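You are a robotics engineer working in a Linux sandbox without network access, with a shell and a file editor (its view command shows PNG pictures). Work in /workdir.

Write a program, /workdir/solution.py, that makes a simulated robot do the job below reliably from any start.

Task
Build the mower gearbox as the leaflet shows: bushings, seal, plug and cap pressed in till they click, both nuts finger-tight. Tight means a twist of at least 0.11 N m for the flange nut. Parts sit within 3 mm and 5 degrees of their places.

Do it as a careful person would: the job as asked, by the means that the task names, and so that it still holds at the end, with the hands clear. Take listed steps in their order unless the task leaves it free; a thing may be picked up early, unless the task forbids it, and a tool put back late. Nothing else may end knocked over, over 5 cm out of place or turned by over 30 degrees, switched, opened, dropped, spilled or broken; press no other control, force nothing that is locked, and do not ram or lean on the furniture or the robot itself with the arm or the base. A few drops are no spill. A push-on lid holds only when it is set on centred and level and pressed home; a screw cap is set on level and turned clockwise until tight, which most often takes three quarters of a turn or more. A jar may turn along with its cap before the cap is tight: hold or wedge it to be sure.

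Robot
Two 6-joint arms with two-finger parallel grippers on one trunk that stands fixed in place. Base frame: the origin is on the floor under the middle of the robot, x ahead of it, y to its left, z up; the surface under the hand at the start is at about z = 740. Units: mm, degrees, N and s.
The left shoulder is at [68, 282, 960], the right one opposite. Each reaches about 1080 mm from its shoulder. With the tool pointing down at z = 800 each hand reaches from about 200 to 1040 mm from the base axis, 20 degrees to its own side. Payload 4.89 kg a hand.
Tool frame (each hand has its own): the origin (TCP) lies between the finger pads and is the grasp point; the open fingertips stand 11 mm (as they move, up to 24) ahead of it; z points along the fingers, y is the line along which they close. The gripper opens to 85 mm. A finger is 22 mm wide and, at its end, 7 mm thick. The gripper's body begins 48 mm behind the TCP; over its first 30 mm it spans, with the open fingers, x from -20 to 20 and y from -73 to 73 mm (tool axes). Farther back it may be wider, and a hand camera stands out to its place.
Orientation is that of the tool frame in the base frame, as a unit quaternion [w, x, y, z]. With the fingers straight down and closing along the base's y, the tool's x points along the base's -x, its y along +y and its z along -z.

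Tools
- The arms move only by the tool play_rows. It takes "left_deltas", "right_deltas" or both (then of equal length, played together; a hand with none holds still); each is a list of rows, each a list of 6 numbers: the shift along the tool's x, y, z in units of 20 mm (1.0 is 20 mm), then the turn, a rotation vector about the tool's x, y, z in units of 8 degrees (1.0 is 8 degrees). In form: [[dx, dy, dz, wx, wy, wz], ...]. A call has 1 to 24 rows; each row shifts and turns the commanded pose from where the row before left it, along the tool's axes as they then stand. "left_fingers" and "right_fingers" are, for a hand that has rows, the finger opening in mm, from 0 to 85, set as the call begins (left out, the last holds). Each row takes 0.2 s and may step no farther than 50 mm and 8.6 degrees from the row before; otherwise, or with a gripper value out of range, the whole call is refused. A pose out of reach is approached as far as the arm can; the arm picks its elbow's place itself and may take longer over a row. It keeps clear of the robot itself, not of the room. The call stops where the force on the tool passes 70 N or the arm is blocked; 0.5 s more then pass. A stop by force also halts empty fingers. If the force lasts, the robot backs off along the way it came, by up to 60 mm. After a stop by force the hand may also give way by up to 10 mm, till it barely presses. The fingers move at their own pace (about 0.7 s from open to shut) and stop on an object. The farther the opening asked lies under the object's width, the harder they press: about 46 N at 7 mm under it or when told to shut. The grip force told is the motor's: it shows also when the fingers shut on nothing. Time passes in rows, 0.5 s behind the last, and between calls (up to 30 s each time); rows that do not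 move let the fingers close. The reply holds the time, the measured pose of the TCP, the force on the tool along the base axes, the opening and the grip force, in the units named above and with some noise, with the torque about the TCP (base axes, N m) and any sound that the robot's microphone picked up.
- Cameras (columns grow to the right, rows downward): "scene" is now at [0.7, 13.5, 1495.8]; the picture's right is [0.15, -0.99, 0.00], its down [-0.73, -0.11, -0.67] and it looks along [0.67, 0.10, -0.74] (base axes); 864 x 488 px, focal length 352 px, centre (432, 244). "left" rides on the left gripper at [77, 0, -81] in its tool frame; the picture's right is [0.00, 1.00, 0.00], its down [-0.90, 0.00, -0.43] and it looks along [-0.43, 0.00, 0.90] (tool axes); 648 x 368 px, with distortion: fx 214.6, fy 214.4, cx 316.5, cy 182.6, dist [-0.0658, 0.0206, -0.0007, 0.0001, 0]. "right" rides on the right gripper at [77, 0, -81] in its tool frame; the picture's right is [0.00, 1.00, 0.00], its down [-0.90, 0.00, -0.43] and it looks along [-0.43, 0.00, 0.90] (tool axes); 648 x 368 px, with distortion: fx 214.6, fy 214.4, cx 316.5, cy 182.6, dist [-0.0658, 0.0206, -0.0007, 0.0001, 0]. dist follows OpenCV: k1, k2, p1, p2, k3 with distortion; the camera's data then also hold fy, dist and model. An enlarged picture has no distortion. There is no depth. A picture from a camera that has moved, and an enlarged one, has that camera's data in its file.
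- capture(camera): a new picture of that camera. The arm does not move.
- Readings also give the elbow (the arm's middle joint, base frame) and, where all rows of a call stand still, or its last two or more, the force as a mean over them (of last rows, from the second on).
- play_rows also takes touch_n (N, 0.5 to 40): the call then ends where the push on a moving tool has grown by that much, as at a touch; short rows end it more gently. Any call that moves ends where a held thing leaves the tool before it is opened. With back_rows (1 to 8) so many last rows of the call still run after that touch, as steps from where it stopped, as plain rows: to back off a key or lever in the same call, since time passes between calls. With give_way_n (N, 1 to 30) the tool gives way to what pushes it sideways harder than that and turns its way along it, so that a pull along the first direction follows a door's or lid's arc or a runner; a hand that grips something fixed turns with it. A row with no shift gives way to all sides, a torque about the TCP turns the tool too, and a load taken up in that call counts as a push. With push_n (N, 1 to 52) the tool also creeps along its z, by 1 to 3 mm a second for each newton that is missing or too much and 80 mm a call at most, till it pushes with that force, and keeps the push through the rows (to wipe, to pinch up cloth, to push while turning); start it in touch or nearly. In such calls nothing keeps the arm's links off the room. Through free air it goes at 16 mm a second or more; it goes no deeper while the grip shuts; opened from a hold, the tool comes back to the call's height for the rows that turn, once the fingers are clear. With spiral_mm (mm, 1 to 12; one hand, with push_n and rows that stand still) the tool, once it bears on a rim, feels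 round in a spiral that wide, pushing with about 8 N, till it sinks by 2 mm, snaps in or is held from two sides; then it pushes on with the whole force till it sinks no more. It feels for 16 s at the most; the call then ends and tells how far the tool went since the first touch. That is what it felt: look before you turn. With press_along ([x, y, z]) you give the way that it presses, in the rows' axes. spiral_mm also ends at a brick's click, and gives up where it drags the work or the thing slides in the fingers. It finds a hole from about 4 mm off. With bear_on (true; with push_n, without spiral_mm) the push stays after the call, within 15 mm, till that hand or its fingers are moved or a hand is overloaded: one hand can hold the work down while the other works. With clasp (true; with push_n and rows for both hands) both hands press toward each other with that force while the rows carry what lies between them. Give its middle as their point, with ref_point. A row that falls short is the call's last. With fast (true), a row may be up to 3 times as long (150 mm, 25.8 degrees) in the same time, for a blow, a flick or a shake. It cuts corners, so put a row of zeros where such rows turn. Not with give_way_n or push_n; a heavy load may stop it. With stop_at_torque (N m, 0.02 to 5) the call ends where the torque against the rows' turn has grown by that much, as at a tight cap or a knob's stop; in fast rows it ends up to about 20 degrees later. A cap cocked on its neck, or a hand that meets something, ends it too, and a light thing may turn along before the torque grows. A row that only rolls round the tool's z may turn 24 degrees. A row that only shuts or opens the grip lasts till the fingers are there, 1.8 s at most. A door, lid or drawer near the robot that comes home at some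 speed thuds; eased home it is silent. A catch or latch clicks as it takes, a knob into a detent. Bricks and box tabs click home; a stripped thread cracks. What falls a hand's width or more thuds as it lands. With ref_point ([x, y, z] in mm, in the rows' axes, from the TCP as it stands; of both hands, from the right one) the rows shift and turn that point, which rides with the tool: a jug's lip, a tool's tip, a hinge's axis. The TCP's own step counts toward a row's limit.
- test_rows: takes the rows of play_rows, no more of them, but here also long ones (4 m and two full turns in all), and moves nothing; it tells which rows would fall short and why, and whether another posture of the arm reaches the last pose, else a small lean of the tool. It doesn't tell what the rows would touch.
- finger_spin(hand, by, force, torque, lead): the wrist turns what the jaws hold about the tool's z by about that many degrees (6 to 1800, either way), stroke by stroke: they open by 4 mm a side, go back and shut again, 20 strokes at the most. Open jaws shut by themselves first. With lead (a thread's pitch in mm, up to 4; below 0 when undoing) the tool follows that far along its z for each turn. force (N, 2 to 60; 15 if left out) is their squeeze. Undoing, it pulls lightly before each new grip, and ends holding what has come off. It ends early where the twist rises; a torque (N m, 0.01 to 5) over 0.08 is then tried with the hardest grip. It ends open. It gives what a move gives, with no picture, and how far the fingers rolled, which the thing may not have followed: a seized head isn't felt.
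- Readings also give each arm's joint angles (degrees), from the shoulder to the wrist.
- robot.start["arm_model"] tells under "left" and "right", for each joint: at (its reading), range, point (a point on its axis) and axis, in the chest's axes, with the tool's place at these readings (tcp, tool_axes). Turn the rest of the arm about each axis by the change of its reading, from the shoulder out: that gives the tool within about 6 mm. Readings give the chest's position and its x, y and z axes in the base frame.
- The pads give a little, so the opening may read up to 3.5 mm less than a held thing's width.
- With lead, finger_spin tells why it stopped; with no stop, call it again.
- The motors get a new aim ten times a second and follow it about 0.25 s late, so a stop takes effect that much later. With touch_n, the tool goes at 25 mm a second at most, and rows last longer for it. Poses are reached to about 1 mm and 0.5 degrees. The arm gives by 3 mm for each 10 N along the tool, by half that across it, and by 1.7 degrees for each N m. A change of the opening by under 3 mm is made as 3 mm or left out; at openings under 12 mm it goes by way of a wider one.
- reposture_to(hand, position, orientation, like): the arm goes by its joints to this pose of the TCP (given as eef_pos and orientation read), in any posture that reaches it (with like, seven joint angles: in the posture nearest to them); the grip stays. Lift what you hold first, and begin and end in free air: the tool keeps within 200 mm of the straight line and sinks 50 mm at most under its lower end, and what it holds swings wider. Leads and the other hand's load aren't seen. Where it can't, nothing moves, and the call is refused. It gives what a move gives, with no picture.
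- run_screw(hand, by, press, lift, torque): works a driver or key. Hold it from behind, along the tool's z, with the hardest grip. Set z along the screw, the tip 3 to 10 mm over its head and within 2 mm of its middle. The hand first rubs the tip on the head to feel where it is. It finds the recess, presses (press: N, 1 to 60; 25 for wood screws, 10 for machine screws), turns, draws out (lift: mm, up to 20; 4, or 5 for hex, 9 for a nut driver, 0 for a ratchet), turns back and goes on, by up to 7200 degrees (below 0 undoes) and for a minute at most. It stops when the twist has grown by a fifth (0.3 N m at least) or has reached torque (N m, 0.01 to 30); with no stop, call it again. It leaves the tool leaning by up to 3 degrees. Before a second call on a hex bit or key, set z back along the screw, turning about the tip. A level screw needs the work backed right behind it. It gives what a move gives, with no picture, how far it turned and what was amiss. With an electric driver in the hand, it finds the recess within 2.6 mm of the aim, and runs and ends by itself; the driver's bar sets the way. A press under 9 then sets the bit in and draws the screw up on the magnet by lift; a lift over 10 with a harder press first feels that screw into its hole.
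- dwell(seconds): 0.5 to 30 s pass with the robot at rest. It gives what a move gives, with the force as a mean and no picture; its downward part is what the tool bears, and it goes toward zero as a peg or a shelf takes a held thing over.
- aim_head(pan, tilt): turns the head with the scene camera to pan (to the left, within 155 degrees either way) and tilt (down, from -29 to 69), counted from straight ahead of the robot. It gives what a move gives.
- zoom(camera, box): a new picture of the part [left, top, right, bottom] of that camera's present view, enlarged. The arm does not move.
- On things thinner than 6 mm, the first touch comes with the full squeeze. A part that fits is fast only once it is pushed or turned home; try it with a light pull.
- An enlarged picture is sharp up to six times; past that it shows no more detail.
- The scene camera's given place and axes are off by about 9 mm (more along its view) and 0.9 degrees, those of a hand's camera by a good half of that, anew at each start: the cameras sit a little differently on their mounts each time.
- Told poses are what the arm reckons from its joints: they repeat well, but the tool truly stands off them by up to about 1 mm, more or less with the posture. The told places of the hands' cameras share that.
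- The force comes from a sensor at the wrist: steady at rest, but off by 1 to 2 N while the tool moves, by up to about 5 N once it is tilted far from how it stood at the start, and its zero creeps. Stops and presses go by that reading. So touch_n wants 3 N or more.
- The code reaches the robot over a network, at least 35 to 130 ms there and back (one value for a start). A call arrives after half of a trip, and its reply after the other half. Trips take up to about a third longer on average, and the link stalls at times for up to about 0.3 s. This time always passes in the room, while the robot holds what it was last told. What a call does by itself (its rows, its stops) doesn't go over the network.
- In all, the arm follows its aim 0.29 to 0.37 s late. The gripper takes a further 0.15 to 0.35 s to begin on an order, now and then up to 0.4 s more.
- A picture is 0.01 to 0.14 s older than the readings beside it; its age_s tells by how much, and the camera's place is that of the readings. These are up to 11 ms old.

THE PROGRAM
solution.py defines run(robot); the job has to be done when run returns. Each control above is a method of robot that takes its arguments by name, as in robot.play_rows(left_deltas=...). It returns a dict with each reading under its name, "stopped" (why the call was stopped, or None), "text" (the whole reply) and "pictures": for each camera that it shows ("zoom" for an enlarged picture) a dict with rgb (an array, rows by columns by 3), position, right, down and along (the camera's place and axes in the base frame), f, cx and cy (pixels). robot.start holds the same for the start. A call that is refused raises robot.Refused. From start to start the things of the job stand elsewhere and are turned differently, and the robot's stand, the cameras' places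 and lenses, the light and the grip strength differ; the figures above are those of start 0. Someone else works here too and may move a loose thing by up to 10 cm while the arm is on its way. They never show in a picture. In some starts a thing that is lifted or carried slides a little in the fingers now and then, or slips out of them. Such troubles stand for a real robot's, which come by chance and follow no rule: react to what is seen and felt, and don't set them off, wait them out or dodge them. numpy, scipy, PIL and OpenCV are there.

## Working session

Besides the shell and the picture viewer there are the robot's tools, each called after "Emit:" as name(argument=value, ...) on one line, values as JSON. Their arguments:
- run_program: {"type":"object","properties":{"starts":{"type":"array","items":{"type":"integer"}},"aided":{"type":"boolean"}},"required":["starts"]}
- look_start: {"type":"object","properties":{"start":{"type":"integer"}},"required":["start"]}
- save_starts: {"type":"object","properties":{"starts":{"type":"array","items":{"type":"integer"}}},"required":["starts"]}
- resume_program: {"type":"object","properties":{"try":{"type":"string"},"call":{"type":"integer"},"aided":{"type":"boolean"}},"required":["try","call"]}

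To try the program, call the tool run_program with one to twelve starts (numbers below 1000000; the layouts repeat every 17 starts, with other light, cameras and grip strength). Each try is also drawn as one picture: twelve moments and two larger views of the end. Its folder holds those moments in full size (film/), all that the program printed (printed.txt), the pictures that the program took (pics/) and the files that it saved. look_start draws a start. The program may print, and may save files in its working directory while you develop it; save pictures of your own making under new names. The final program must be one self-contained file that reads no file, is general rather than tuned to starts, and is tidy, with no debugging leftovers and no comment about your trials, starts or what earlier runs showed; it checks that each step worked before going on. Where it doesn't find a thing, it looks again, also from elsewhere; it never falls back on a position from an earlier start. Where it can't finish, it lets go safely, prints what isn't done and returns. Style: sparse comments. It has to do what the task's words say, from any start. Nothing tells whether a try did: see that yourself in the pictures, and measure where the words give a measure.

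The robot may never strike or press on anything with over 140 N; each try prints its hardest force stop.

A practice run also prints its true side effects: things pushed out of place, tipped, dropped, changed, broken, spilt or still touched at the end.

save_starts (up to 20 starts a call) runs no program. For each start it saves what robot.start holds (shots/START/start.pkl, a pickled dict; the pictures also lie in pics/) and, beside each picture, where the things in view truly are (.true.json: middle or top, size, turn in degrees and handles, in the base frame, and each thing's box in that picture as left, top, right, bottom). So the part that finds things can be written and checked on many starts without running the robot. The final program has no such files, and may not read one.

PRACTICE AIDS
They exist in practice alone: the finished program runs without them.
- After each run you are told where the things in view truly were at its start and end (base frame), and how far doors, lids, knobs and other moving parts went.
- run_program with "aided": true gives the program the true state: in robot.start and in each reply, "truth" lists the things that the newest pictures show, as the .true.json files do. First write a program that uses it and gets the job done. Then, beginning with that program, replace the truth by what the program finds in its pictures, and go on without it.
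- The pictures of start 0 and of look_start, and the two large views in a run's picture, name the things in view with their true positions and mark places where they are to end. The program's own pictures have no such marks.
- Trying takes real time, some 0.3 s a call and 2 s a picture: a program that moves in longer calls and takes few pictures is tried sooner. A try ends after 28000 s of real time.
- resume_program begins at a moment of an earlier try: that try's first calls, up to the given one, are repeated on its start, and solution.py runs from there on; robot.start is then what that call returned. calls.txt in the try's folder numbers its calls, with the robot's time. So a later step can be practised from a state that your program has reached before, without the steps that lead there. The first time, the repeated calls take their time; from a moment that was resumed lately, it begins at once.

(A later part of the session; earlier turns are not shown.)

```bash
cd /workdir/dev; sed -n 1,330p src/60_worker.py
```

```text
# ---------------------------------------------------------------- finding and handling things

# Height of the fingertips over the thing's foot; width there; the turns of the hand that suit it.
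Grip = namedtuple("Grip", "tip width every phase x y squeeze", defaults=(0, 0, 0, 0, 10))
GRIPS = {
    CASE: Grip(6, 76, 180), COVER: Grip(15, 76, 180), BUSHING: Grip(6.5, 22), INPUT: Grip(32, 15),
    IDLER: Grip(30, 9.9), CLUSTER: Grip(15, 26.7, 30, 15), OUTPUT: Grip(52, 9.9), DOWEL: Grip(13, 10),
    NUT: Grip(3.5, 13.8, 60), PLUG: Grip(9, 16), SEAL: Grip(1.8, 24.2, squeeze=3.4), PULLEY: Grip(1.2, 47.8),
    CAP: Grip(2.5, 18),
}
BY_THE_BOSS = Grip(35, 24.8, x=BORES[1])
Plan = namedtuple("Plan", "merit thing hand grip yaw pitch opening")
PITCHES = (0, 12, 24, 36)
CRUISE = 118.0
# The lean from which a part still settles on its foot with ease.
STEADY = {CLUSTER: 40, PULLEY: 34, SEAL: 28, CAP: 20, NUT: 17, BUSHING: 10, PLUG: 6, DOWEL: 5}
NEAR_SPANS = (1.5, 1.2, 0.8, 0.5, 0.3)


def grasp_pose(thing, grip, yaw, pitch=0.0):
    """A tilted finger takes a low thing near its lower corner."""
    aside = -np.clip(pitch / 3, -5, 5) * (thing.shape.height < 20)
    tip = max(grip.tip, 1.2 + (11 - abs(aside)) * abs(np.sin(np.radians(pitch))))
    yaw -= heading(thing.T)
    if grip.every:
        yaw += wrap(grip.phase - yaw, grip.every)
    return thing.T @ tool((grip.x, 0, tip), yaw, pitch) @ move(-aside, 0, -fingertip(grip.width))


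def planned_hold(plan):
    return inv(grasp_pose(plan.thing, plan.grip, plan.yaw, plan.pitch)) @ plan.thing.T


def way_costs(shape, hold, width):
    """The pitches of the hand at which a held part could be let go, and what speaks against each."""
    x, _, z = hold[:3, 2]
    pitches = np.degrees(np.arctan2(x, -z)) % 3 + np.arange(-75, 73, 3)
    up = np.array([np.sin(np.radians(pitches)), 0 * pitches, -np.cos(np.radians(pitches))])
    leans = np.degrees(np.arccos(np.clip(hold[:3, 2] @ up, -1, 1)))
    leans = np.minimum(leans, 180 - leans) if shape in REVERSIBLE else leans
    part, fingers = (apply(hold, shape.skin) @ up).min(0), fingertip(width) * up[2] - 11 * np.abs(up[0])
    hover, steady = np.maximum(part - fingers + 0.8, 0), STEADY.get(shape, 1.5)
    standing = 2 * (leans / steady) ** 2 + 2 * (hover / min(steady / 2, 5)) ** 2
    lying = 8 + leans / 30 + 7 * (leans > 135) + hover / 3 + np.abs(leans[:, None] - RESTS[shape]).min(1) / 6
    costs = np.where(standing < 3.5, standing, lying) + steepness(pitches)
    return pitches, costs + 99 * ((BACK @ up).min(0) < np.minimum(part, fingers) + 12)


def steepness(pitch):
    return np.maximum(np.abs(pitch) - 40, 0) / 12 + np.abs(pitch) / 100


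def ways_down(shape, hold, width):
    """Poses about a point of the bench in which a held part can be let go, the best first."""
    pitches, costs = way_costs(shape, hold, width)
    poses = [tool((0, 0, 0), 0, pitches[k]) @ hold for k in np.argsort(costs) if costs[k] < 99]
    return [move(*-apply(T, (0, 0, shape.height / 2))[:2], -apply(T, shape.skin)[:, 2].min()) @ T for T in poses]


def pinches(thing):
    """The grips that would hold a part however it lies, as (firmness, pose of the tool, grip)."""
    body = apply(thing.T, thing.shape.body())
    (*_, floor), (*_, top), reach = body.min(0), body.max(0), thing.shape.size + 12
    for aside, pitch in product(range(0, 360, 15), range(-56, 57, 8)):
        if aside % (180 if 8 < lean(thing.T) < 172 else 45) and pitch % 24:
            continue
        frame = tool((*thing.middle[:2], floor), bearing(thing.T[:, 2]) + aside, pitch)
        x, y, z = np.float32(apply(inv(frame), body).T)
        sin, cos = np.sin(np.radians(pitch)), np.cos(np.radians(pitch))
        tips = np.array([(u, h + 11 * abs(sin)) for h in (1.2, 3, 4.8, 7, 10, 16, 24, 34, 45) if h < top - floor - 2
                         for u in np.arange(-reach, reach, reach / 11)]) @ [[cos, sin], [sin, -cos]]
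        inside = np.minimum(11 - np.abs(x - np.float32(tips[:, :1])), np.float32(tips[:, 1:]) - z)
        sides = []
        for sign in (1, -1):
            out = np.where(inside > -1.5, sign * y, -99)
            behind = out.max(1, keepdims=True) - out
            touch = np.float32((behind < 0.6) & (inside > 0))
            mx, mz, square = (touch @ np.c_[x, z, x * x + z * z]).T / np.maximum(touch.sum(1), 1)
            spread = np.sqrt(np.maximum(square - mx ** 2 - mz ** 2, 0))
            sides.append(np.c_[mx, sign * out.max(1), mz, np.minimum((inside - 8 * behind).max(1), 6), np.minimum(spread, 4)])
        for tip, a, b in zip(tips, *sides):
            width, (depth, spread), middle = a[1] - b[1], np.minimum(a[3:], b[3:]), (a[:3] + b[:3]) / 2
            skew = norm((a - b)[:3:2]) / max(width, 1)
            if depth > 2 and 5 < width < 74 and skew < 0.6:
                point = apply(frame, middle)
                firmness = 0.8 * depth + spread / 2 - 4 * skew - norm(point - thing.middle) / 25 - steepness(pitch)
                gx, gy, gz = apply(inv(thing.T), point)
                grip = GRIPS[thing.shape]._replace(tip=gz, width=width, every=0, x=gx, y=gy)
                yield firmness, frame @ move(tip[0], middle[1], tip[1] - fingertip(width)), grip


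class Mover:
    """Brings the hands and their cameras to places, clear of what is known to stand on the bench."""

    def __init__(self, robot):
        self.rig, self.bench = Rig(robot), Bench()
        self.hands = self.rig.hands
        self.case, self.built = None, {}

    def things(self, *without):
        things = self.case, self.bench.rack, *self.bench.loose, *self.built.values()
        return [thing for thing in things if thing is not None and thing not in without]

    def cloud(self, place, *without):
        """Points on everything near a place."""
        points = np.vstack([self.bench.strangers, self.bench.wall] + [thing.skin() for thing in self.things(*without)])
        return points[norm(points[:, :2] - place[:2], axis=1) < 280]

    def surroundings(self, thing):
        """Points on everything near a thing, also on the flat faces that it may lie on."""
        return np.vstack([self.cloud(thing.middle, thing)] + [apply(t.T, t.shape.tops()) for t in self.things(thing)])

    def venture(self, hand, T, opening):
        """A cost, from 0 to 6, for reaching in among things whose height is not known."""
        spikes = self.bench.spikes[norm(self.bench.spikes[:, :2] - T[:2, 3], axis=1) < 320]
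        return np.clip(4 - hand.room(T, opening, spikes), 0, 18) / 3

    def home(self, hand):
        return tool((400, 520 * hand.side, BENCH + 270), 0)

    def parked(self, hand):
        return norm(hand.aim[:3, 3] - self.home(hand)[:3, 3]) < 30

    def hand_for(self, point):
        return max(self.hands, key=lambda h: (h.spans(point), not self.parked(h), -norm(point - h.shoulder)))

    def leeway(self, hand, way):
        """How far the hand and its load keep from tall strangers along the way, 15 mm at the most."""
        tall, least = self.bench.strangers[self.bench.strangers[:, 2] > BENCH + CRUISE - 30], 15.0
        for T in (T for a, b in zip(way, way[1:]) for T in hand.between(a, b)):
            least = min(least, clearance(T, 85, tall))
            if hand.load:
                foot = (T @ hand.hold)[:3, 3]
                beside = tall[tall[:, 2] > foot[2] - 15, :2] - foot[:2]
                least = min(least, norm(beside, axis=1).min(initial=999) - hand.load.shape.radius)
        return least

    def route(self, hand, goal):
        """Up over the parts, across and down to the goal; tall things are passed on the robot's side."""
        if norm(goal[:2, 3] - hand.aim[:2, 3]) < 5 and norm(gap(hand.aim, goal)[3:]) < 4:
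            return [(goal, 25)]
        ends = [above(T, max(hand.camera.bench + CRUISE - hand.lowest(T, 55), 0)) for T in (hand.aim, goal)]
        ways = [ends] + [[ends[0], *(move(min(x - T[0, 3], 0)) @ T for T in ends), ends[1]] for x in (720, 560)]
        way = max(ways, key=lambda way: self.leeway(hand, way))
        path = [(way[0], 30)] * bool(way[0][2, 3] > hand.aim[2, 3] + 3) + way[1:]
        return path + [None, (goal, 20)] * bool(way[-1][2, 3] > goal[2, 3])

    def park(self, hand):
        if not self.parked(hand):
            hand.go(*self.route(hand, self.home(hand)))

    def travel(self, hand, goal, fingers=None):
        self.park(self.hands[hand.side > 0])
        hand.go(*self.route(hand, goal), fingers=fingers)

    def lookout(self, hand, point, yaw, distance, pitch=0.0, slant=0.0):
        """A pose with the camera over a point, or as near to that as reach and room allow."""
        cloud = self.cloud(point, hand.load)
        for aside, farther in product((0, 45, -45, 90, -90), (0, 40, 90)):
            for T in hand.lookouts(point, yaw + aside, distance + farther, pitch, slant):
                high = hand.lowest(T) > hand.camera.bench + CRUISE
                if high and clearance(T, 85, cloud) > 20 and not self.venture(hand, T, 85):
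                    return T
        return None

    def look_at(self, hand, *how, fingers=None):
        T = self.lookout(hand, *how)
        if T is None:
            raise Trouble("there is no place to look from")
        self.travel(hand, T, fingers)


class Finder(Mover):
    """Keeps track of where things are; doubt is a thing whose place has to be looked at again."""

    def __init__(self, robot):
        super().__init__(robot)
        self.doubt, self.scans = None, 0

    def casting(self):
        """The topmost casting of the gearbox."""
        return next((thing for thing in self.built.values() if thing.shape is COVER), self.case)

    def shift_gearbox(self, T):
        """Moves the whole gearbox so that its topmost casting has this pose."""
        shift = T @ inv(self.casting().T)
        for thing in (self.case, *self.built.values()):
            thing.T = shift @ thing.T

    def scan(self):
        """Both cameras go over the bench, each time a little aside of before; returns the views of each."""
        for hand in self.hands:
            self.park(hand)
        groups, shift = [[] for _ in self.hands], (0, 55, -55)[self.scans % 3]
        self.scans += 1
        for y, order in ((130, 1), (-130, -1)):
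            for x, distance in ((320, 320), (480, 320), (645, 320), (820, 320), (1000, 390))[::order]:
                points = [np.array([max(x - abs(shift), 300), 70 + 260 * hand.side + y + shift, BENCH]) for hand in self.hands]
                self.rig.go({hand: [next(hand.lookouts(p, 0, distance, 0, 10))] for hand, p in zip(self.hands, points)})
                for views, hand, p in zip(groups, self.hands, points):
                    views.append(hand.snap([p + (a, b, 0) for a in (-125, 125 + 30 * (x > 900)) for b in (-170, 170)], 0))
        return groups

    def calibrate(self, hand, candidates):
        """Corrects the hand's camera on the first of these castings that proves to be one."""
        for thing in candidates:
            base, views = hand.plane(tool(thing.place, 0))[0], []
            for yaw, *how in ((-110, 270, 0, 12), (-50, 300, -20, 24), (0, 250, 0, 0), (110, 270, 0, 12), (110, 250, 20, 8)):
                self.look_at(hand, thing.middle, base + yaw, *how)
                views.append(hand.snap(thing.skin(), 12))
            support = calibrate(Thing(thing.shape, thing.T), views)
            note("calibrated", hand.name, thing.shape.name, support, gap(np.eye(4), hand.camera.fix), hand.camera.bench, hand.camera.grey)
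            if support > 0.72:
                return
            hand.camera.reset()
        raise Trouble("the castings were not found")

    def feel_bench(self, hand):
        """Touches a free place with shut fingers, which tells the height of the bench and so of the camera."""
        places = self.bench.free_places(Thing(PULLEY, self.case.T), self.things(), 30)
        for place in sorted(places[hand.spans(places, 70)], key=lambda p: norm(p - self.case.place))[:1]:
            goal = tool((*place[:2], hand.camera.bench + fingertip(0)), hand.plane(tool(place, 0))[0])
            self.travel(hand, above(goal, 12), 0)
            hand.lower(goal, 4, 8)
            hand.press(6, 4)
            rise = hand.pose[2, 3] - goal[2, 3]
            hand.go((above(goal, 25), 10))
            note("bench", hand.name, rise, hand.camera.bench + rise)
            if abs(rise) < 4.5:
                hand.camera.bench += rise
                hand.camera.fix = inv(hand.mount) @ move(z=-rise) @ hand.mount @ hand.camera.fix

    def explore(self):
        """Finds the castings, corrects both cameras on them, and then makes out the other things."""
        groups = self.scan()
        views = sum(groups, [])

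        def large_things():
            top = TopView(views, LOW, HIGH, 3.0, BENCH)
            found = [[thing for _, thing in make_out(top, views, shape)] for shape in (CASE, COVER, RACK)]
            if not all(found):
                raise Trouble("the castings were not found")
            self.case, self.bench.loose, self.bench.rack = found[0][0], found[1][:1], found[2][0]
            for own in groups:
                self.bench.learn_wood(own)
            return found

        cases, covers, _ = large_things()
        self.bench.chart(views, self.things())
        for hand in self.hands:
            self.calibrate(hand, sorted((cases[0], covers[0]), key=lambda t: norm(t.place - hand.shoulder)))
        large_things()
        self.take_stock(groups, LOW, HIGH)
        self.bench.learn_clutter(views, self.things())
        for hand in self.hands[::-1]:
            self.feel_bench(hand)

    def take_stock(self, groups, low, high):
        """Finds the small parts that are missing and charts the rest of what the views show."""
        have = [thing.shape for thing in self.things() + [hand.load for hand in self.hands if hand.load]]
        wanted = [shape for shape in KIT for _ in range(KIT[shape][0] - have.count(shape))]
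        castings, suspects = [thing for thing in self.things() if thing.shape in (CASE, COVER)], []
        for views in groups * bool(wanted):
            eyes = np.array([view.eye[:2] for view in views])
            patch = np.maximum(low, eyes.min(0) - 230), np.minimum(high, eyes.max(0) + (340, 230))
            suspects += self.bench.suspects(views, dict.fromkeys(wanted), *patch, castings)
        if self.bench.clutter is None:
            self.bench.admit(suspects, wanted, lambda thing: True)
        elif wanted:
            suspects += self.bench.strays(sum(groups, []), dict.fromkeys(wanted), self.things())
            self.bench.admit([(merit - self.bench.cluttered(thing), thing) for merit, thing in suspects], wanted, self.examine)
        self.bench.chart(sum(groups, []), self.things())
        note("stock", [(t.shape.name, t.place.round().tolist()) for t in self.bench.loose if t.shape in wanted], "of", len(wanted))

    def scout(self, place):
        return max(self.hands, key=lambda hand: (hand.spans(place, -60), not hand.load, -norm(place - hand.shoulder)))

    def examine(self, thing):
        """Makes out from two sides how a part stands or lies; tells whether it is there."""
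        shape, middle, others, views = thing.shape, thing.middle, self.things(thing), []
        hand = self.scout(middle)
        for aside in (-50, 50):
            T = self.lookout(hand, middle, hand.plane(tool(middle, 0))[0] + aside, 200, 0, 20)
            if T is None:
                return False
            self.travel(hand, T)
            views += self.bench.unexplained([hand.snap(middle, (shape.height + shape.radius) / 2 + 16)], others)
        heights = ledges(middle, shape, others)
        support, seen = make_out_lie(shape, views, middle, heights)
        if support < 0.9 * usual(seen) and self.bench.crowded(thing, others):
            support, seen = max((support, seen), make_out_lie(shape, views, middle, heights, ODD_TILTS), key=lambda hit: hit[0])
        merit = support / usual(seen) - 0.25 * max(off_colour(seen, views) - 1.5, 0) - self.bench.cluttered(seen)
        note("examine", shape.name, support, merit, off_colour(seen, views), lean(seen.T), seen.middle, seen.skin()[:, 2].min())
        for view in views:
            show("examine", view, [seen], others)
        if merit < (0.55 if shape in VIVID else 0.68):
            return False
        thing.T, thing.examined = above(seen.T, BENCH - hand.camera.bench), True
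        if shape in REVERSIBLE and lean(thing.T) > 90:
            thing.T = thing.T @ move(z=shape.height) @ DOWN
        erect = Thing(shape, level(thing.T, thing.place[2]))
        if lean(thing.T) < 3.5 and self.bench.stands(erect):
            thing.T = erect.T
        return True

    def look_again(self, everywhere):
        """Brings what is known up to date round the doubted thing, or all over the bench."""
        if everywhere:
            groups, low, high = self.scan(), LOW, HIGH
        else:
            place, views = self.doubt.place, []
            hand = self.scout(place)
            for aside in (-70, 70):
                point = np.array([place[0], place[1] + aside, BENCH])
                self.look_at(hand, point, 0, 330, 0, 6)
                views.append(hand.snap([point + (a, b, 0) for a in (-135, 135) for b in (-170, 170)], 0))
            groups, low, high = [views], place[:2] - 220, place[:2] + 220
        views, casting, doubted, self.doubt = sum(groups, []), self.casting(), self.doubt, None
        for thing in (casting, self.bench.rack, *self.bench.loose):
            if any(thing is hand.load for hand in self.hands):
                continue
            if not (thing is doubted and thing.shape not in KIT or gone(thing, views, self.things(thing))):
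                continue
            note("gone", thing.shape.name, thing.place)
            if thing.shape in KIT:
                self.bench.loose.remove(thing)
                continue
            top = TopView(views, low, high, 3.0, BENCH)
```

```bash
cd /workdir/dev; sed -n 331,640p src/60_worker.py
```

```text
            z = (thing.place[2] - BENCH) * (thing in self.built.values())
            for support, seen in make_out(top, views, thing.shape, z)[:1]:
                note("large", support, seen.place, heading(seen.T))
                if support > 0.5 and thing is casting:
                    flipped = bool(self.built) and abs(wrap(heading(seen.T) - heading(thing.T))) > 90
                    self.shift_gearbox(seen.T @ turn(z=180 * flipped))
                elif support > 0.35 and thing is not casting:
                    thing.T = seen.T
        self.take_stock(groups, low, high)

    def lost(self, thing):
        """Notes that a thing is not where it was thought to be."""
        self.doubt = thing
        if thing.shape in KIT and thing in self.bench.loose:
            self.bench.loose.remove(thing)
        return Trouble(f"the {thing.shape.name} is not where it was")

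    def inspect(self, hand, thing, yaw, fingers=None):
        """Measures a loose thing from above."""
        large = thing.shape not in KIT
        self.look_at(hand, apply(thing.T, (0, 0, min(thing.shape.height, 50))), yaw, 235, 0, 6 * large, fingers=fingers)
        view, others = hand.snap(thing.skin(), 14), self.things(thing)
        seen = Thing(thing.shape, level(thing.T, self.bench.foot(hand.camera.bench, thing.place)))
        if large:
            spot_casting(seen, view, 10, others)
            support = fit_ends(seen, view)
            better, T = spot_leaning(seen, view, others) if support < 0.85 else (0, None)
            if better > support + 0.07:
                support, seen.T = better, T
        else:
            support = spot(seen, view, 10, others)
            support -= 0.12 * max(off_colour(seen, [view]) - 1.5, 0)
        note("inspect", thing.shape.name, support, seen.place - thing.place, lean(seen.T))
        show("inspect", view, [seen], others)
        if support < (0.5 if thing.examined or large else 0.65):
            raise self.lost(thing)
        thing.T = seen.T

    def measure_gearbox(self, hand):
        casting, view = self.casting(), hand.snap(self.case.skin(), 16)
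        seen = Thing(casting.shape, above(casting.T, hand.camera.bench - self.case.place[2]))
        start, others = seen.T, self.things(casting, self.case)
        support = spot_casting(seen, view, 22, others)
        if not self.built:
            support = fit_ends(seen, view)
        note("case", support, gap(start, seen.T), seen.place)
        show("case", view, [seen], others)
        if support < 0.5:
            raise self.lost(casting)
        self.shift_gearbox(above(seen.T, start[2, 3] - seen.place[2]))


class Handler(Finder):
    """Takes things up and puts them down."""

    def __init__(self, robot):
        super().__init__(robot)
        self.chance, self.missed = np.random.default_rng(0), []

    def holder(self):
        return next((hand for hand in self.hands if hand.load), None)

    def grasps(self, thing, pitch, grip):
        """The ways to take a thing with room for the hand, the best first."""
        cloud, plans = self.cloud(thing.place, thing), []
        if thing.shape not in KIT:
            skin = thing.shape.skin
            jutting = (skin[:, 2] > grip.tip + 4) & (np.abs(skin[:, 0] - grip.x) > 20)
            cloud = np.vstack([cloud, apply(thing.T, skin[jutting])])
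        yaws = heading(thing.T) + grip.phase + np.arange(0, 360, grip.every or 15)
        for hand, yaw, pitch in product(self.hands, yaws, {pitch, -pitch}):
            T = grasp_pose(thing, grip, yaw, pitch)
            if not (hand.reaches(T) and hand.reaches(above(T, 100), -12)) or apply(T, BACK)[:, 2].min() < BENCH + 15:
                continue
            for spare in (18, 9):
                opening = min(grip.width + spare, 85)
                room = clearance(T, opening, cloud)
                if room > 3.5:
                    merit = min(room, 14) + spare / 3 - abs(hand.roll(T)) / 25 - hand.stretch(T) / 100 - self.parked(hand)
                    plans.append(Plan(merit - 2 * self.venture(hand, T, opening), thing, hand, grip, yaw, pitch, opening))
                    break
        return sorted(plans, key=lambda plan: -plan.merit)

    def take(self, plan):
        _, thing, hand, grip, yaw, pitch, opening = plan
        note("plan", thing.shape.name, hand.name, plan.merit, yaw, pitch, opening, thing.place)
        self.inspect(hand, thing, yaw, opening)
        askew = lean(thing.T) > 0.5
        self.seize(hand, thing, grasp_pose(thing, grip, yaw, pitch), grip, opening)
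        hand.misses = 2 * askew

    def seize(self, hand, thing, goal, grip, opening):
        up, others = np.array([0, 0, 1]) if thing.shape in KIT else thing.T[:3, 2], self.things(thing)
        self.travel(hand, move(*up * (thing.skin()[:, 2].max() + 8 - hand.lowest(goal))) @ goal, opening)
        seen, view = Thing(thing.shape, thing.T), hand.snap(thing.skin(), 6)
        support = fit_level(seen, [view], STANDING, (2, 1.5, 1, 0.6, 0.4), others)
        note("second", support, gap(goal, move(*seen.middle - thing.middle) @ goal)[:3], view.sees(thing, others, 0.3))
        show("second", view, [seen], others)
        if view.sees(thing, others, 0.3) and (support < min(0.35, usual(thing) / 2) or norm(seen.middle - thing.middle) > 3):
            raise self.lost(thing)
        if hand.lower(goal, 10, 0, 5) > 2.5:
            self.doubt = thing
            raise Trouble(f"something is in the way of the {thing.shape.name}")
        asked = max(grip.width - grip.squeeze, 0)
        hand.grip(asked)
        note("gripped", hand.opening, hand.read("grip_force"), hand.read("ft_force"), gap(goal, hand.pose))
        if not max(grip.width - 5, asked + 0.7) < hand.opening < grip.width + 2.5:
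            hand.grip(opening)
            raise self.lost(thing)
        hand.load, hand.grasp, hand.width, hand.misses = thing, grip, hand.opening, 0
        hand.hold = inv(hand.pose) @ thing.T
        hand.hold[1, 3] -= apply(hand.hold, (grip.x, grip.y, grip.tip))[1]
        if grip.every:
            hand.hold = hand.hold @ turn(z=wrap(heading(hand.pose @ DOWN) - heading(thing.T) - grip.phase, grip.every))
        if thing in self.bench.loose:
            self.bench.loose.remove(thing)
        thing.T = hand.pose @ hand.hold
        self.learn_load(hand)

    def pinch(self, thing):
        """Takes up a part that does not stand as it should, if there is room; best so that it can be stood up."""
        shape, own, plans = thing.shape, apply(thing.T, thing.shape.body()), []
        cloud = self.surroundings(thing)
        rated = [(firmness - way_costs(shape, inv(T) @ thing.T, grip.width)[1].min() + self.chance.normal(0, 0.3), T, grip)
                 for firmness, T, grip in pinches(thing) if apply(T, BACK)[:, 2].min() > own[:, 2].min() + 12]
        close = cloud[norm(cloud - thing.middle, axis=1) < shape.size + 35]
        for merit, T, grip in sorted(rated, key=lambda hit: -hit[0]):
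            if plans and merit < max(plan[0] for plan in plans) or len(plans) > 120:
                break
            hands = (hand for hand in self.hands if hand.reaches(T) and hand.reaches(above(T, 110), -12))
            if clearance(T, grip.width + 7, close) < 1.5 or clearance(T, grip.width + 3, own[::3]) < 0.5:
                continue
            for hand, spare in product(hands, (16, 7)):
                opening = min(grip.width + spare, 85)
                room = min(hand.room(T, opening, cloud), clearance(above(T, 14), opening, own[::3]) + 1)
                if room > 1.5:
                    awkward = abs(hand.roll(T)) / 120 + hand.stretch(T) / 700 + 0.3 * self.parked(hand)
                    awkward += 2 * sum(norm(gap(P, T)[:3]) < 30 and P[:3, 2] @ T[:3, 2] > 0.95 for P in self.missed)
                    plans.append((merit - 5 / room - awkward - self.venture(hand, T, opening) + spare / 16, hand, T, grip, opening))
        if not plans:
            return False
        merit, hand, T, grip, opening = max(plans, key=lambda plan: plan[0])
        note("pinch", shape.name, hand.name, merit, lean(T @ DOWN), grip, opening, way_costs(shape, inv(T) @ thing.T, grip.width)[1].min())
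        thing.T, T = (above(P, hand.camera.bench - BENCH) for P in (thing.T, T))
        self.missed.append(T)
        self.seize(hand, thing, T, grip, opening)
        self.missed.pop()
        return True

    def rake(self, thing):
        """Drags a part out of a corner with the shut fingertips on its top, if there is room for that."""
        hand, body, cloud = self.hand_for(thing.middle), apply(thing.T, thing.shape.body()), self.surroundings(thing)
        top = body[body[:, 2] > body[:, 2].max() - 1].mean(0)
        walls = cloud[(cloud[:, 2] > body[:, 2].min() + 2) & (cloud[:, 2] < top[2] + 8)]
        shunned = np.vstack([walls, *(apply(self.case.T, ring(5, 0, x)[:, :3]) for x in BORES)]) - thing.middle

        def room(shift):
            return norm((shunned - shift)[:, :2], axis=1).min()

        shifts = [turn(z=a)[:3, 0] * length for a in range(0, 360, 15) for length in (12, 20, 28)]
        shifts = [shift for shift in shifts if room(shift) > room(0) + 4 and room(shift / 2) > room(0)]
        for shift, yaw in product(sorted(shifts, key=room)[:-16:-1], sorted(range(-165, 181, 15), key=abs)):
            start = tool(top + 4 * shift / norm(shift) + (0, 0, fingertip(0)), yaw)
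            if all(hand.reaches(T) and hand.room(T, 0, cloud) > 1.5 for T in (start, move(*shift) @ start)):
                note("rake", thing.shape.name, shift, yaw)
                self.travel(hand, above(start, 15), 0)
                hand.lower(start, 4)
                self.rig.play({hand: hand.rows([(move(*shift) @ hand.aim, 3)])}, push_n=5)
                hand.aim = hand.pose
                hand.go((above(hand.aim, 20), 10))
                thing.T = move(*0.6 * shift) @ thing.T
                if not self.examine(thing):
                    raise self.lost(thing)
                return True
        return False

    def sight_load(self, hand):
        """A picture of the load, and a frame where the fingers pinch it, in the load's own axes."""
        view = hand.snap(hand.load.skin(), 12)
        view.blockers.remove(hand.load)
        return view, inv(hand.hold) @ move(*apply(hand.hold, (hand.grasp.x, hand.grasp.y, hand.grasp.tip + 4)))

    def learn_load(self, hand):
        """Notes how the load looks while its place in the fingers is still known."""
        (view, frame), seen = self.sight_load(hand), Thing(hand.load.shape, hand.load.T)
        groups = [[seen.T @ frame @ move(y=y) @ inv(frame)] for y in (0, -0.9, 0.9)]
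        hand.clarity = fit_best(seen, view, groups, (1, 1, 1, 0.7, 0.2, 3), NEAR_SPANS, self.things(hand.load), frame)
        hand.seeming = inv(hand.pose) @ seen.T
        note("learn", seen.shape.name, hand.clarity, gap(hand.load.T @ frame, seen.T @ frame))
        show("learn", view, [seen])
        if hand.clarity < 0.42:
            hand.seeming = hand.hold
        elif seen.shape in KIT:
            hand.hold = hand.hold @ turn(z=heading(inv(hand.hold) @ hand.seeming))

    def measure_load(self, hand):
        """Sees whether the load has slid or tipped in the fingers since the last look."""
        shape, (view, frame) = hand.load.shape, self.sight_load(hand)
        before = hand.pose @ hand.seeming @ frame

        def slid(xs=(0,), zs=(0,), tilts=(0,)):
            return [before @ move(x, 0, z) @ turn(y=a) @ inv(frame) for x, z, a in product(xs, zs, tilts)]

        seen, tipped = Thing(shape, None), Thing(shape, None)
        groups = [slid(), slid(zs=np.arange(-8, 18, 0.8)), slid(xs=np.arange(-10, 10, 0.7))]
        support = fit_best(seen, view, groups, (2, 0.3, 2, 0.1, 0.005, 2), NEAR_SPANS, frame=frame)
        groups = [[seen.T]] + [slid(zs=np.arange(-2, 9, 1.5), tilts=s * np.arange(3, 25, 3)) for s in (1, -1)]
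        better = fit_best(tipped, view, groups, (2, 0.3, 2, 0.1, 4, 2), NEAR_SPANS, frame=frame)
        tilt = abs(gap(before, tipped.T @ frame)[4])
        note("load", shape.name, support, gap(before, seen.T @ frame), better - support, gap(before, tipped.T @ frame))
        if better > max(support + 0.02 + tilt / 100, 0.58) and tilt > 0.8 + 90 / max(shape.height, 2 * shape.radius):
            seen, support = tipped, better
        show("load", view, [seen])
        if support < 0.42:
            raise Trouble(f"the {shape.name} is not seen in the fingers")
        # The distance from the camera is uncertain; within that much a slide is taken to be straight down.
        change = gap(before, seen.T @ frame)
        ray, down = apply(inv(before), view.eye)[::2], -before[2, :3:2]
        along = np.linalg.solve(np.c_[ray / norm(ray), down], change[:3:2])[0]
        limit = 100 / (shape.radius + shape.height)
        x, z = change[:3:2] - ray / norm(ray) * np.clip(along, -limit, limit)
        spin = heading(inv(hand.seeming) @ inv(hand.pose) @ seen.T) * (shape in KIT)
        slide = frame @ move(x, 0, z) @ turn(y=change[4]) @ inv(frame) @ turn(z=spin)
        note("slide", x, z, change[4], spin)
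        hand.hold, hand.seeming = hand.hold @ slide, hand.seeming @ slide
        hand.load.T = hand.pose @ hand.hold

    def release(self, hand):
        thing, hand.load = hand.load, None
        hand.grip(hand.opening + 9)
        return thing

    def burden(self, places):
        """How awkward the loose parts would be to bring to the case if it stood at each of these places."""
        ears = apply(self.case.T, [(x, y, 0) for x, y in STUDS + DOWEL_HOLES]) - self.case.place
        able = np.array([hand.spans(places[:, None] + ears, 10).all(1) for hand in self.hands])
        total = 99.0 * ~able.any(0)
        for thing in self.bench.loose:
            costs = [[0 if hand.spans(thing.place) else 0.3 if hand.spans(thing.place, -100) else 1] for hand in self.hands]
            total += np.where(able, costs, 1).min(0)
        return total

    def places_for(self, thing):
        """Free places where the hands can get at the thing, the best first; for a small part a little by chance."""
        small, rated = thing.shape in KIT, []
        erect = Thing(thing.shape, move(*thing.middle) if small else level(thing.T, BENCH))
        for crowding, margin in enumerate((75, 45, 30, 18) if small else (45, 30, 18, 10)):
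            places = self.bench.free_places(erect, self.things(thing), margin)
            costs = self.burden(places) if thing is self.case else sum(3 * ~hand.spans(places, 50) for hand in self.hands)
            if small:
                costs = costs + np.maximum(places[:, 0] - 650, 0) / 120 + self.chance.uniform(0, 0.6, len(places))
            rated += zip(costs + crowding + norm(places[:, :2] - erect.place[:2], axis=1) / 400, places)
        return [place for cost, place in sorted(rated, key=lambda pair: pair[0])[:60] if cost < 99]

    def landing(self, hand, thing, hold, width, places):
        """Where and how this hand can put the thing down, if anywhere."""
        groups = [[turn(z=heading(thing.T))]]
        if thing.shape in KIT:
            groups = [[turn(z=a) @ T for a in range(0, 360, 30)] for T in ways_down(thing.shape, hold, width)]
        for group, place in product(groups, places):
            cloud = self.cloud(place, thing)
            poses = [move(*place[:2], hand.camera.bench) @ T @ inv(hold) for T in group]
            for T in sorted(poses, key=lambda T: abs(abs(hand.roll(T)) - 70) + norm(gap(hand.aim, T)[3:]) / 3):
                spare = lean(T @ DOWN) / 2
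                if hand.reaches(T, spare) and hand.reaches(above(T, 110), -12) and hand.room(T, 85, cloud) > 4:
                    free = norm(apply(T @ hold, thing.shape.skin[::9])[:, None] - cloud[::5], axis=2).min(initial=99)
                    if free > 6 and not self.venture(hand, T, 85):
                        return T @ hold
        return None

    def take_to_move(self, things):
        """Takes up one of these things in any way that lets it be stood at a handier place; tells whether it did."""
        places = {thing: self.places_for(thing) for thing in things}
        for pitch, thing in product(PITCHES, things):
            for grip in [GRIPS[thing.shape]] + [BY_THE_BOSS] * (thing.shape is COVER):
                for plan in self.grasps(thing, pitch, grip):
                    if self.landing(plan.hand, thing, planned_hold(plan), grip.width, places[thing]) is not None:
                        self.take(plan)
                        return True
        return any(thing.shape in KIT and self.pinch(thing) for thing in things)

    def beyond_grasp(self, thing):
        self.doubt = thing
        return Trouble(f"the {thing.shape.name} cannot be got at")

    def put_down(self, hand):
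        thing = hand.load
        T = self.landing(hand, thing, hand.hold, hand.grasp.width, self.places_for(thing))
        if T is None:
            raise Trouble(f"there is no place for the {thing.shape.name}")
        note("put down", thing.shape.name, T[:3, 3], lean(T), lean(T @ inv(hand.hold) @ DOWN))
        self.travel(hand, above(T @ inv(hand.hold), 30))
        with suppress(Trouble):
            self.measure_load(hand)
        goal = T @ inv(hand.hold)
        goal = above(goal, max(hand.camera.bench - hand.lowest(goal), 0))
        hand.go((above(goal, 22), 8), (above(goal, 8), 8))
        if hand.lower(goal, 5, 12) > 5:
            paint(self.bench.sure, apply(T, thing.shape.skin), 10, 0)
            raise Trouble(f"something is in the way of the {thing.shape.name}")
        self.release(hand).T = T
        if thing is not self.case:
            self.bench.loose.append(thing)
        hand.go((above(hand.aim, thing.skin()[:, 2].max() + 8 - hand.lowest(hand.aim)), 12))
        if hand.grasp not in (GRIPS[thing.shape], BY_THE_BOSS) and not self.examine(thing):
            raise self.lost(thing)
```

```bash
cd /workdir/dev; cat src/70_job.py
```

```text
# ---------------------------------------------------------------- the gearbox

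# Where a part's foot ends up in the case. Then heights over that place: where it can first touch,
# under which it is surely in, and where teeth or flats that do not match would stop it.
Seat = namedtuple("Seat", "shape x y z entry inside mesh", defaults=(None,))
LEAFLET = [
    *(Seat(BUSHING, x, 0, 4.3, 7.7, 5.3) for x in BORES),
    Seat(INPUT, BORES[0], 0, 3.5, 12.5, 2.5),
    Seat(IDLER, BORES[1], 0, 3.5, 12.5, 2.5),
    Seat(CLUSTER, BORES[1], 0, 16, 42.5, 2.5, 10.7),
    Seat(OUTPUT, BORES[2], 0, 3.5, 19.5, 2.5, 19.5),
    *(Seat(DOWEL, x, y, 13, 11, 2.5) for x, y in DOWEL_HOLES),
    Seat(COVER, 0, 0, 24, 47, 2.5),
    *(Seat(NUT, x, y, 57, 14, 9.3) for x, y in STUDS),
    Seat(PLUG, BORES[1], 0, 61, 8, 5),
    Seat(SEAL, BORES[2], 0, 69, 22.2, 16),
    Seat(PULLEY, BORES[0], 0, 69, 25.8, 2.5, 13.5),
    Seat(CAP, BORES[0], 0, 84.5, 10.3, 6),
]
PRESSED = (BUSHING, PLUG, SEAL, CAP)
SLID_IN = (INPUT, IDLER, CLUSTER, OUTPUT, DOWEL)
MATES = {CLUSTER: INPUT, OUTPUT: CLUSTER, PULLEY: INPUT}
TWIST, LEAD, THREAD = 0.17, 1.25, 7.4
ATTEMPTS = 12
SETBACKS = (Trouble, ValueError, IndexError, ArithmeticError, StopIteration, cv2.error)


class Builder(Handler):
    def __init__(self, robot):
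        super().__init__(robot)
        self.done, self.undone = [], 0

    def open_seats(self):
        return [seat for seat in LEAFLET if seat not in self.done]

    def seat_pose(self, seat, yaw=0.0):
        return self.case.T @ move(seat.x, seat.y, seat.z) @ turn(z=yaw)

    def mate(self, seat):
        return next((other for other in self.built if other.shape is MATES.get(seat.shape)), None)

    def phase(self, seat):
        """A turn in the case that lets a part go on, and after how many degrees the next one comes."""
        if seat.shape not in MATES:
            return 0, 360 if seat.shape is COVER else 15
        mate = heading(inv(self.case.T) @ self.built[self.mate(seat)].T)
        return (mate, 60) if seat.shape is PULLEY else ((180 - wrap(mate, 30) * 12) / 26, 360 / 26)

    def seatings(self, hand, seat, hold):
        """The turns in the case with which this hand can fit the part, the best first."""
        cloud, found = self.cloud(self.case.place), []
        first, every = self.phase(seat)
        for yaw in first + np.arange(0, 359, every):
            T = self.seat_pose(seat, yaw) @ inv(hold)
            if hand.reaches(T) and hand.reaches(above(T, CRUISE - seat.z), -10):
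                room = clearance(above(T, 3), min(GRIPS[seat.shape].width + 9, 85), cloud)
                across = abs(wrap(heading(T @ DOWN) - heading(self.case.T), 180))
                found.append((min(room, 8) - across / 30 - abs(hand.roll(T)) / 60, room, yaw))
        return [yaw for _, room, yaw in sorted(found, reverse=True) if room > 0.5]

    def bring_case(self):
        """Moves the case to where the hands can work on it, if it stands too awkwardly or not level."""
        if not self.holder():
            hand = self.hand_for(self.case.place)
            self.inspect(hand, self.case, heading(self.case.T) + wrap(-heading(self.case.T), 180))
            places = np.array([self.case.place, *self.places_for(self.case)[:1]])
            burden = self.burden(places)
            note("burden", burden, places)
            if burden[0] < burden[-1] + 2.5 and lean(self.case.T) < 0.5:
                return
            if not self.take_to_move([self.case]):
                raise self.beyond_grasp(self.case)
        self.put_down(self.holder())

    def take_out(self):
        """Undoes the last step if its part was only slid in; tells whether it did."""
        seat = self.done[-1]
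        if seat.shape not in SLID_IN or self.undone > 8:
            return False
        self.check(seat)
        thing, grip = self.built[seat], GRIPS[seat.shape]._replace(tip=GRIPS[seat.shape].tip + 2)
        for plan in self.grasps(thing, 0, grip)[:1]:
            self.done.pop()
            self.undone += 1
            self.seize(plan.hand, thing, grasp_pose(thing, grip, plan.yaw), grip, plan.opening)
            del self.built[seat]
            return True
        return False

    def clear_round(self, thing):
        """Takes up something that may keep the fingers from a part; tells whether it did."""
        near = [other for other in self.things(thing) if other.shape in KIT
                and norm(other.skin() - thing.middle, axis=1).min() < thing.shape.size + 35]
        loose = [other for other in near if other in self.bench.loose and self.bench.stands(other)]
        fitted = [other for other in near if other not in self.bench.loose and other.shape in SLID_IN]
        return self.take_to_move(loose) or bool(fitted) and self.take_out()

    def set_right(self, thing):
        """Stands a part up on the bench, in several goes if need be."""
        for _ in range(8):
            if self.bench.stands(thing):
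                return
            if self.pinch(thing) or self.clear_round(thing):
                self.put_down(self.holder())
            elif not self.rake(thing):
                break
        if not self.bench.stands(thing):
            self.lost(thing)
            raise Trouble(f"the {thing.shape.name} cannot be stood up")

    def fetch(self, seat):
        """Takes up a part for the seat, if possible so that the same hand can fit it."""
        if sum(t.shape is seat.shape for t in self.bench.loose) < sum(s.shape is seat.shape for s in self.open_seats()):
            self.look_again(True)
        things = [thing for thing in self.bench.loose if thing.shape is seat.shape]
        if not things:
            raise Trouble(f"the {seat.shape.name} was not found")
        for thing in [thing for thing in self.bench.loose if thing.shape in KIT]:
            if thing in things or overlap(thing, self.case):
                self.set_right(thing)
        if seat != self.open_seats()[0]:
            raise Trouble("earlier steps have been undone")
        things.sort(key=lambda thing: norm(thing.place - self.case.place))
        for pitch, thing in product(PITCHES, things):
            for plan in self.grasps(thing, pitch, GRIPS[seat.shape]):
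                if self.seatings(plan.hand, seat, planned_hold(plan)):
                    self.take(plan)
                    return
        if not self.take_to_move(things):
            raise self.beyond_grasp(things[0])

    def supply(self, seat):
        """A hand that holds a part so that it can fit it; a part that is held badly is put down and taken anew."""
        for _ in range(3):
            if not self.holder():
                self.fetch(seat)
            hand = self.holder()
            if hand.grasp is GRIPS[seat.shape] and hand.misses < 2 and self.seatings(hand, seat, hand.hold):
                return hand
            self.put_down(hand)
        raise Trouble(f"the {seat.shape.name} cannot be brought to its place")

    def hover(self, hand, T):
        """A pose at the height of this one from which the camera sees the gearbox past the load."""
        eye, middle, poses = (T @ hand.mount)[:3, 3], apply(self.case.T, (0, 0, 24)), []
        sideways = sorted((135, -135), key=lambda y: hand.stretch(T @ move(y=-y)))
        for slant, aside in product((12, 18, 5), sideways if hand.load.shape is COVER else [0]):
            ray = (T @ turn(y=-slant))[:3, 2]
            seen = eye + ray * (middle[2] - eye[2]) / ray[2] + aside * T[:3, 1]
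            poses.append(move(*(middle - seen)[:2]) @ T)
        return next((P for P in poses if hand.reaches(P, -10) and self.leeway(hand, [T, P]) > 10), T)

    def work_in(self, hand, seat, goal):
        """Lowers the load into its seat, feeling for the hole and the teeth; returns the height that is left."""
        left, twists = hand.lower(goal, 6 if seat.shape in (NUT, SEAL) else 8), [0.5, -0.25, 0.5]
        while left > seat.inside:
            if seat.mesh and abs(left - seat.mesh) < 3.5:
                if not twists:
                    break
                goal = goal @ hand.hold @ turn(z=twists.pop(0) * self.phase(seat)[1]) @ inv(hand.hold)
                hand.go((above(hand.aim, 5), 5), (above(goal, left + 5), 5))
                left = hand.lower(goal, 8)
                continue
            before = left
            for options in (dict(count=5), dict(spiral_mm=3)):
                if left > max(before - 1.5, seat.inside):
                    hand.press(12, **options)
                    left = hand.pose[2, 3] - goal[2, 3]
                    note("spiral" if "spiral_mm" in options else "push", left, gap(goal, hand.pose))
            goal = move(*hand.pose[:2, 3] - goal[:2, 3]) @ goal
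            if left > before - 1.5:
                break
        return left

    def insert(self, hand, seat):
        yaw = self.seatings(hand, seat, hand.hold)[0]

        def seated(height=0.0):
            return above(self.seat_pose(seat, yaw) @ inv(hand.hold), height)

        self.travel(hand, self.hover(hand, seated(CRUISE - seat.z)))
        hand.misses += 1
        self.measure_load(hand)
        self.measure_gearbox(hand)
        if not any(abs(wrap(other - yaw)) < 1 for other in self.seatings(hand, seat, hand.hold)):
            raise Trouble(f"the {seat.shape.name} cannot be fitted as it is held")
        self.travel(hand, seated(seat.entry + 18))
        self.measure_load(hand)
        hand.go((seated(seat.entry + 14), 6), (seated(seat.entry + 4), 6))
        left = self.work_in(hand, seat, seated())
        if not -4.5 < left <= seat.inside:
            raise Trouble(f"the {seat.shape.name} did not go in")
        self.shift_gearbox(move(*(hand.load.place - self.seat_pose(seat)[:3, 3])[:2]) @ self.casting().T)
        thing = self.built[seat] = self.release(hand)
        thing.T = above(self.seat_pose(seat, heading(inv(self.case.T) @ thing.T)), THREAD * (seat.shape is NUT))

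    def upright(self, hand, thing, height, opening, yaws):
        """The fingers straight down on a fitted part's axis, turned as little as room allows."""
        cloud, point = self.cloud(thing.place, thing), apply(thing.T, (0, 0, height + fingertip(opening)))
        poses = [tool(point, yaw) for yaw in sorted(yaws, key=lambda yaw: abs(wrap(yaw - heading(hand.aim @ DOWN))))]
        poses = [T for T in poses if hand.reaches(T, -8)]
        if not poses:
            raise Trouble(f"the {thing.shape.name} is out of reach")
        return max(poses, key=lambda T: min(clearance(T, opening, cloud), 1))

    def press_home(self, seat):
        """Presses with the fingertips, for the seal astride its shaft, till the part clicks."""
        thing, opening = self.built[seat], 12.5 * (seat.shape is SEAL)
        hand = self.hand_for(thing.place)
        top = self.upright(hand, thing, seat.shape.height, opening, heading(hand.aim @ DOWN) + np.arange(0, 360, 15))
        self.travel(hand, above(top, seat.inside + 4))
        hand.grip(opening)
        if hand.opening > opening + 6:
            raise Trouble(f"the {seat.shape.name} stands too high")
        hand.lower(top, 4)
        for force, count in ((50, 12), (52, 20)):
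            hand.press(force, count)
            left = hand.pose[2, 3] - top[2, 3]
            note("press", seat.shape.name, left, self.rig.clicked)
            if self.rig.clicked:
                break
        if self.rig.play({hand: hand.rows([(above(top, 8), 10), None])}, 2 * opening):
            hand.aim = hand.pose
        hand.settle()
        if not self.rig.clicked:
            raise Trouble(f"the {seat.shape.name} did not click")

    def tighten(self, seat):
        """Runs the nut down, the fingers following it, till the wrist feels the twist."""
        nut, grip, stopped = self.built[seat], GRIPS[NUT], None
        hand = self.hand_for(nut.place)
        pose = self.upright(hand, nut, grip.tip + 0.5, grip.width, heading(nut.T) + np.arange(0, 360, 60))
        self.travel(hand, pose, grip.width + 9)
        over, bottom = pose[2, 3] - nut.place[2], self.seat_pose(seat)[2, 3]
        for _ in range(11):
            nut.T = above(nut.T, -min(LEAD * 300 / 360, nut.place[2] - bottom))
            reply = self.rig.call("finger_spin", hand=hand.name, by=300, force=20, torque=TWIST, lead=LEAD)
            stopped = reply["stopped"]
            hand.aim = hand.pose
            note("spin", nut.place[2] - bottom, nut.place[2] + over - hand.pose[2, 3], [k for k in reply if k[:4] not in ("left", "righ")])
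            if stopped:
                break
            if abs(nut.place[2] + over - hand.aim[2, 3]) > 1:
                hand.go(above(hand.aim, nut.place[2] + over - hand.aim[2, 3]))
        hand.grip(grip.width + 9)
        if "torque asked" not in (stopped or "") or nut.place[2] > bottom + 2.5:
            raise Trouble("the nut did not come tight")
        nut.T = self.seat_pose(seat)

    def check(self, seat):
        """Sees that a part is in its place and how it is turned there."""
        thing = self.built[seat]
        hand = self.hand_for(thing.place)
        for aside in (0, 80):
            self.look_at(hand, apply(thing.T, (0, 0, seat.shape.height)), heading(hand.aim @ DOWN) + aside, 180, 0, 18)
            self.measure_gearbox(hand)
            seen, view, others = Thing(seat.shape, thing.T), hand.snap(thing.skin(), 6), self.things(thing)
            fit(seen, [view], (0.6, 0.6, 1, 0.1, 0.1, 3), (2, 1.5, 1), others)
            support = fit_best(seen, view, phases(seen), (0.6, 0.6, 1, 0.1, 0.1, 3), (1, 0.7, 0.5, 0.3), others)
            note("verify", seat.shape.name, support, gap(thing.T, seen.T))
            show("verify", view, [seen], others)
            if support > 0.42 and norm(seen.place - thing.place) < 3:
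                thing.T = thing.T @ turn(z=heading(inv(thing.T) @ seen.T))
                return
        if seat not in self.done:
            del self.built[seat]
            self.bench.loose += [thing] * (seat.shape is COVER)
            raise self.lost(thing)

    def install(self):
        """Does the next step of the leaflet."""
        seat = self.open_seats()[0]
        if seat in self.built:
            self.check(seat)
        else:
            if self.mate(seat) and not self.holder():
                self.check(self.mate(seat))
            hand = self.supply(seat)
            self.rig.clicked = False
            self.insert(hand, seat)
        if seat.shape in PRESSED:
            self.press_home(seat)
        elif seat.shape is NUT:
            self.tighten(seat)
        else:
            self.check(seat)
        self.done.append(seat)

    def recover(self, looks):
        """Takes up the state that a failed step has left; returns how often it has looked round by now."""
        for hand in self.hands:
            hand.aim = hand.pose
            if not hand.load and not self.parked(hand):
                hand.grip(hand.opening + 6)
        hand = self.holder()
        if hand and not self.still_held(hand):
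            thing, hand.load = hand.load, None
            note("dropped", thing.shape.name, thing.place)
            seat = (self.open_seats() or LEAFLET)[0]
            if thing.shape is seat.shape and lean(thing.T) < 5 and norm((thing.T - self.seat_pose(seat))[:2, 3]) < 6:
                self.built[seat], thing.T = thing, self.seat_pose(seat, heading(inv(self.case.T) @ thing.T))
            else:
                thing.T = level(thing.T, hand.camera.bench)
                self.bench.loose += [thing] * (thing.shape is COVER)
                self.doubt = thing
        if self.doubt is None:
            return looks
        self.look_again(looks % 2 == 1)
        return looks + 1

    def still_held(self, hand):
        if hand.opening < hand.width - 4:
            return False
        try:
            self.measure_load(hand)
        except Trouble:
            return hand.opening > hand.width - 1
        return True

    def persist(self, step):
        """Repeats a step till it has worked."""
        looks = 0
        for attempt in range(ATTEMPTS):
            try:
                if attempt:
                    looks = self.recover(looks)
                return step()
            except SETBACKS as trouble:
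                note("TROUBLE", trouble, "" if isinstance(trouble, Trouble) else "CRASH " + traceback.format_exc())
                if attempt == ATTEMPTS - 1:
                    raise

    def withdraw(self):
        """Puts down what is still held, if need be on whatever is under it, and takes the hands away."""
        hand = self.holder()
        if hand:
            with suppress(Trouble):
                self.put_down(hand)
            if hand.load:
                hand.lower(above(hand.pose, BENCH - hand.lowest(hand.pose)), 5, 0, 5)
                self.release(hand)
        for hand in self.hands:
            self.park(hand)


def run(robot):
    builder = Builder(robot)
    try:
        builder.persist(builder.explore)
        builder.persist(builder.bring_case)
        while builder.open_seats():
            builder.persist(builder.install)
        print("The gearbox is built.")
    except SETBACKS as trouble:
        print(f"Stopped: {trouble}. Not done:", ", ".join(seat.shape.name for seat in builder.open_seats()))
    try:
        builder.persist(builder.withdraw)
    except SETBACKS as trouble:
        print(f"The hands are not clear: {trouble}.")
```

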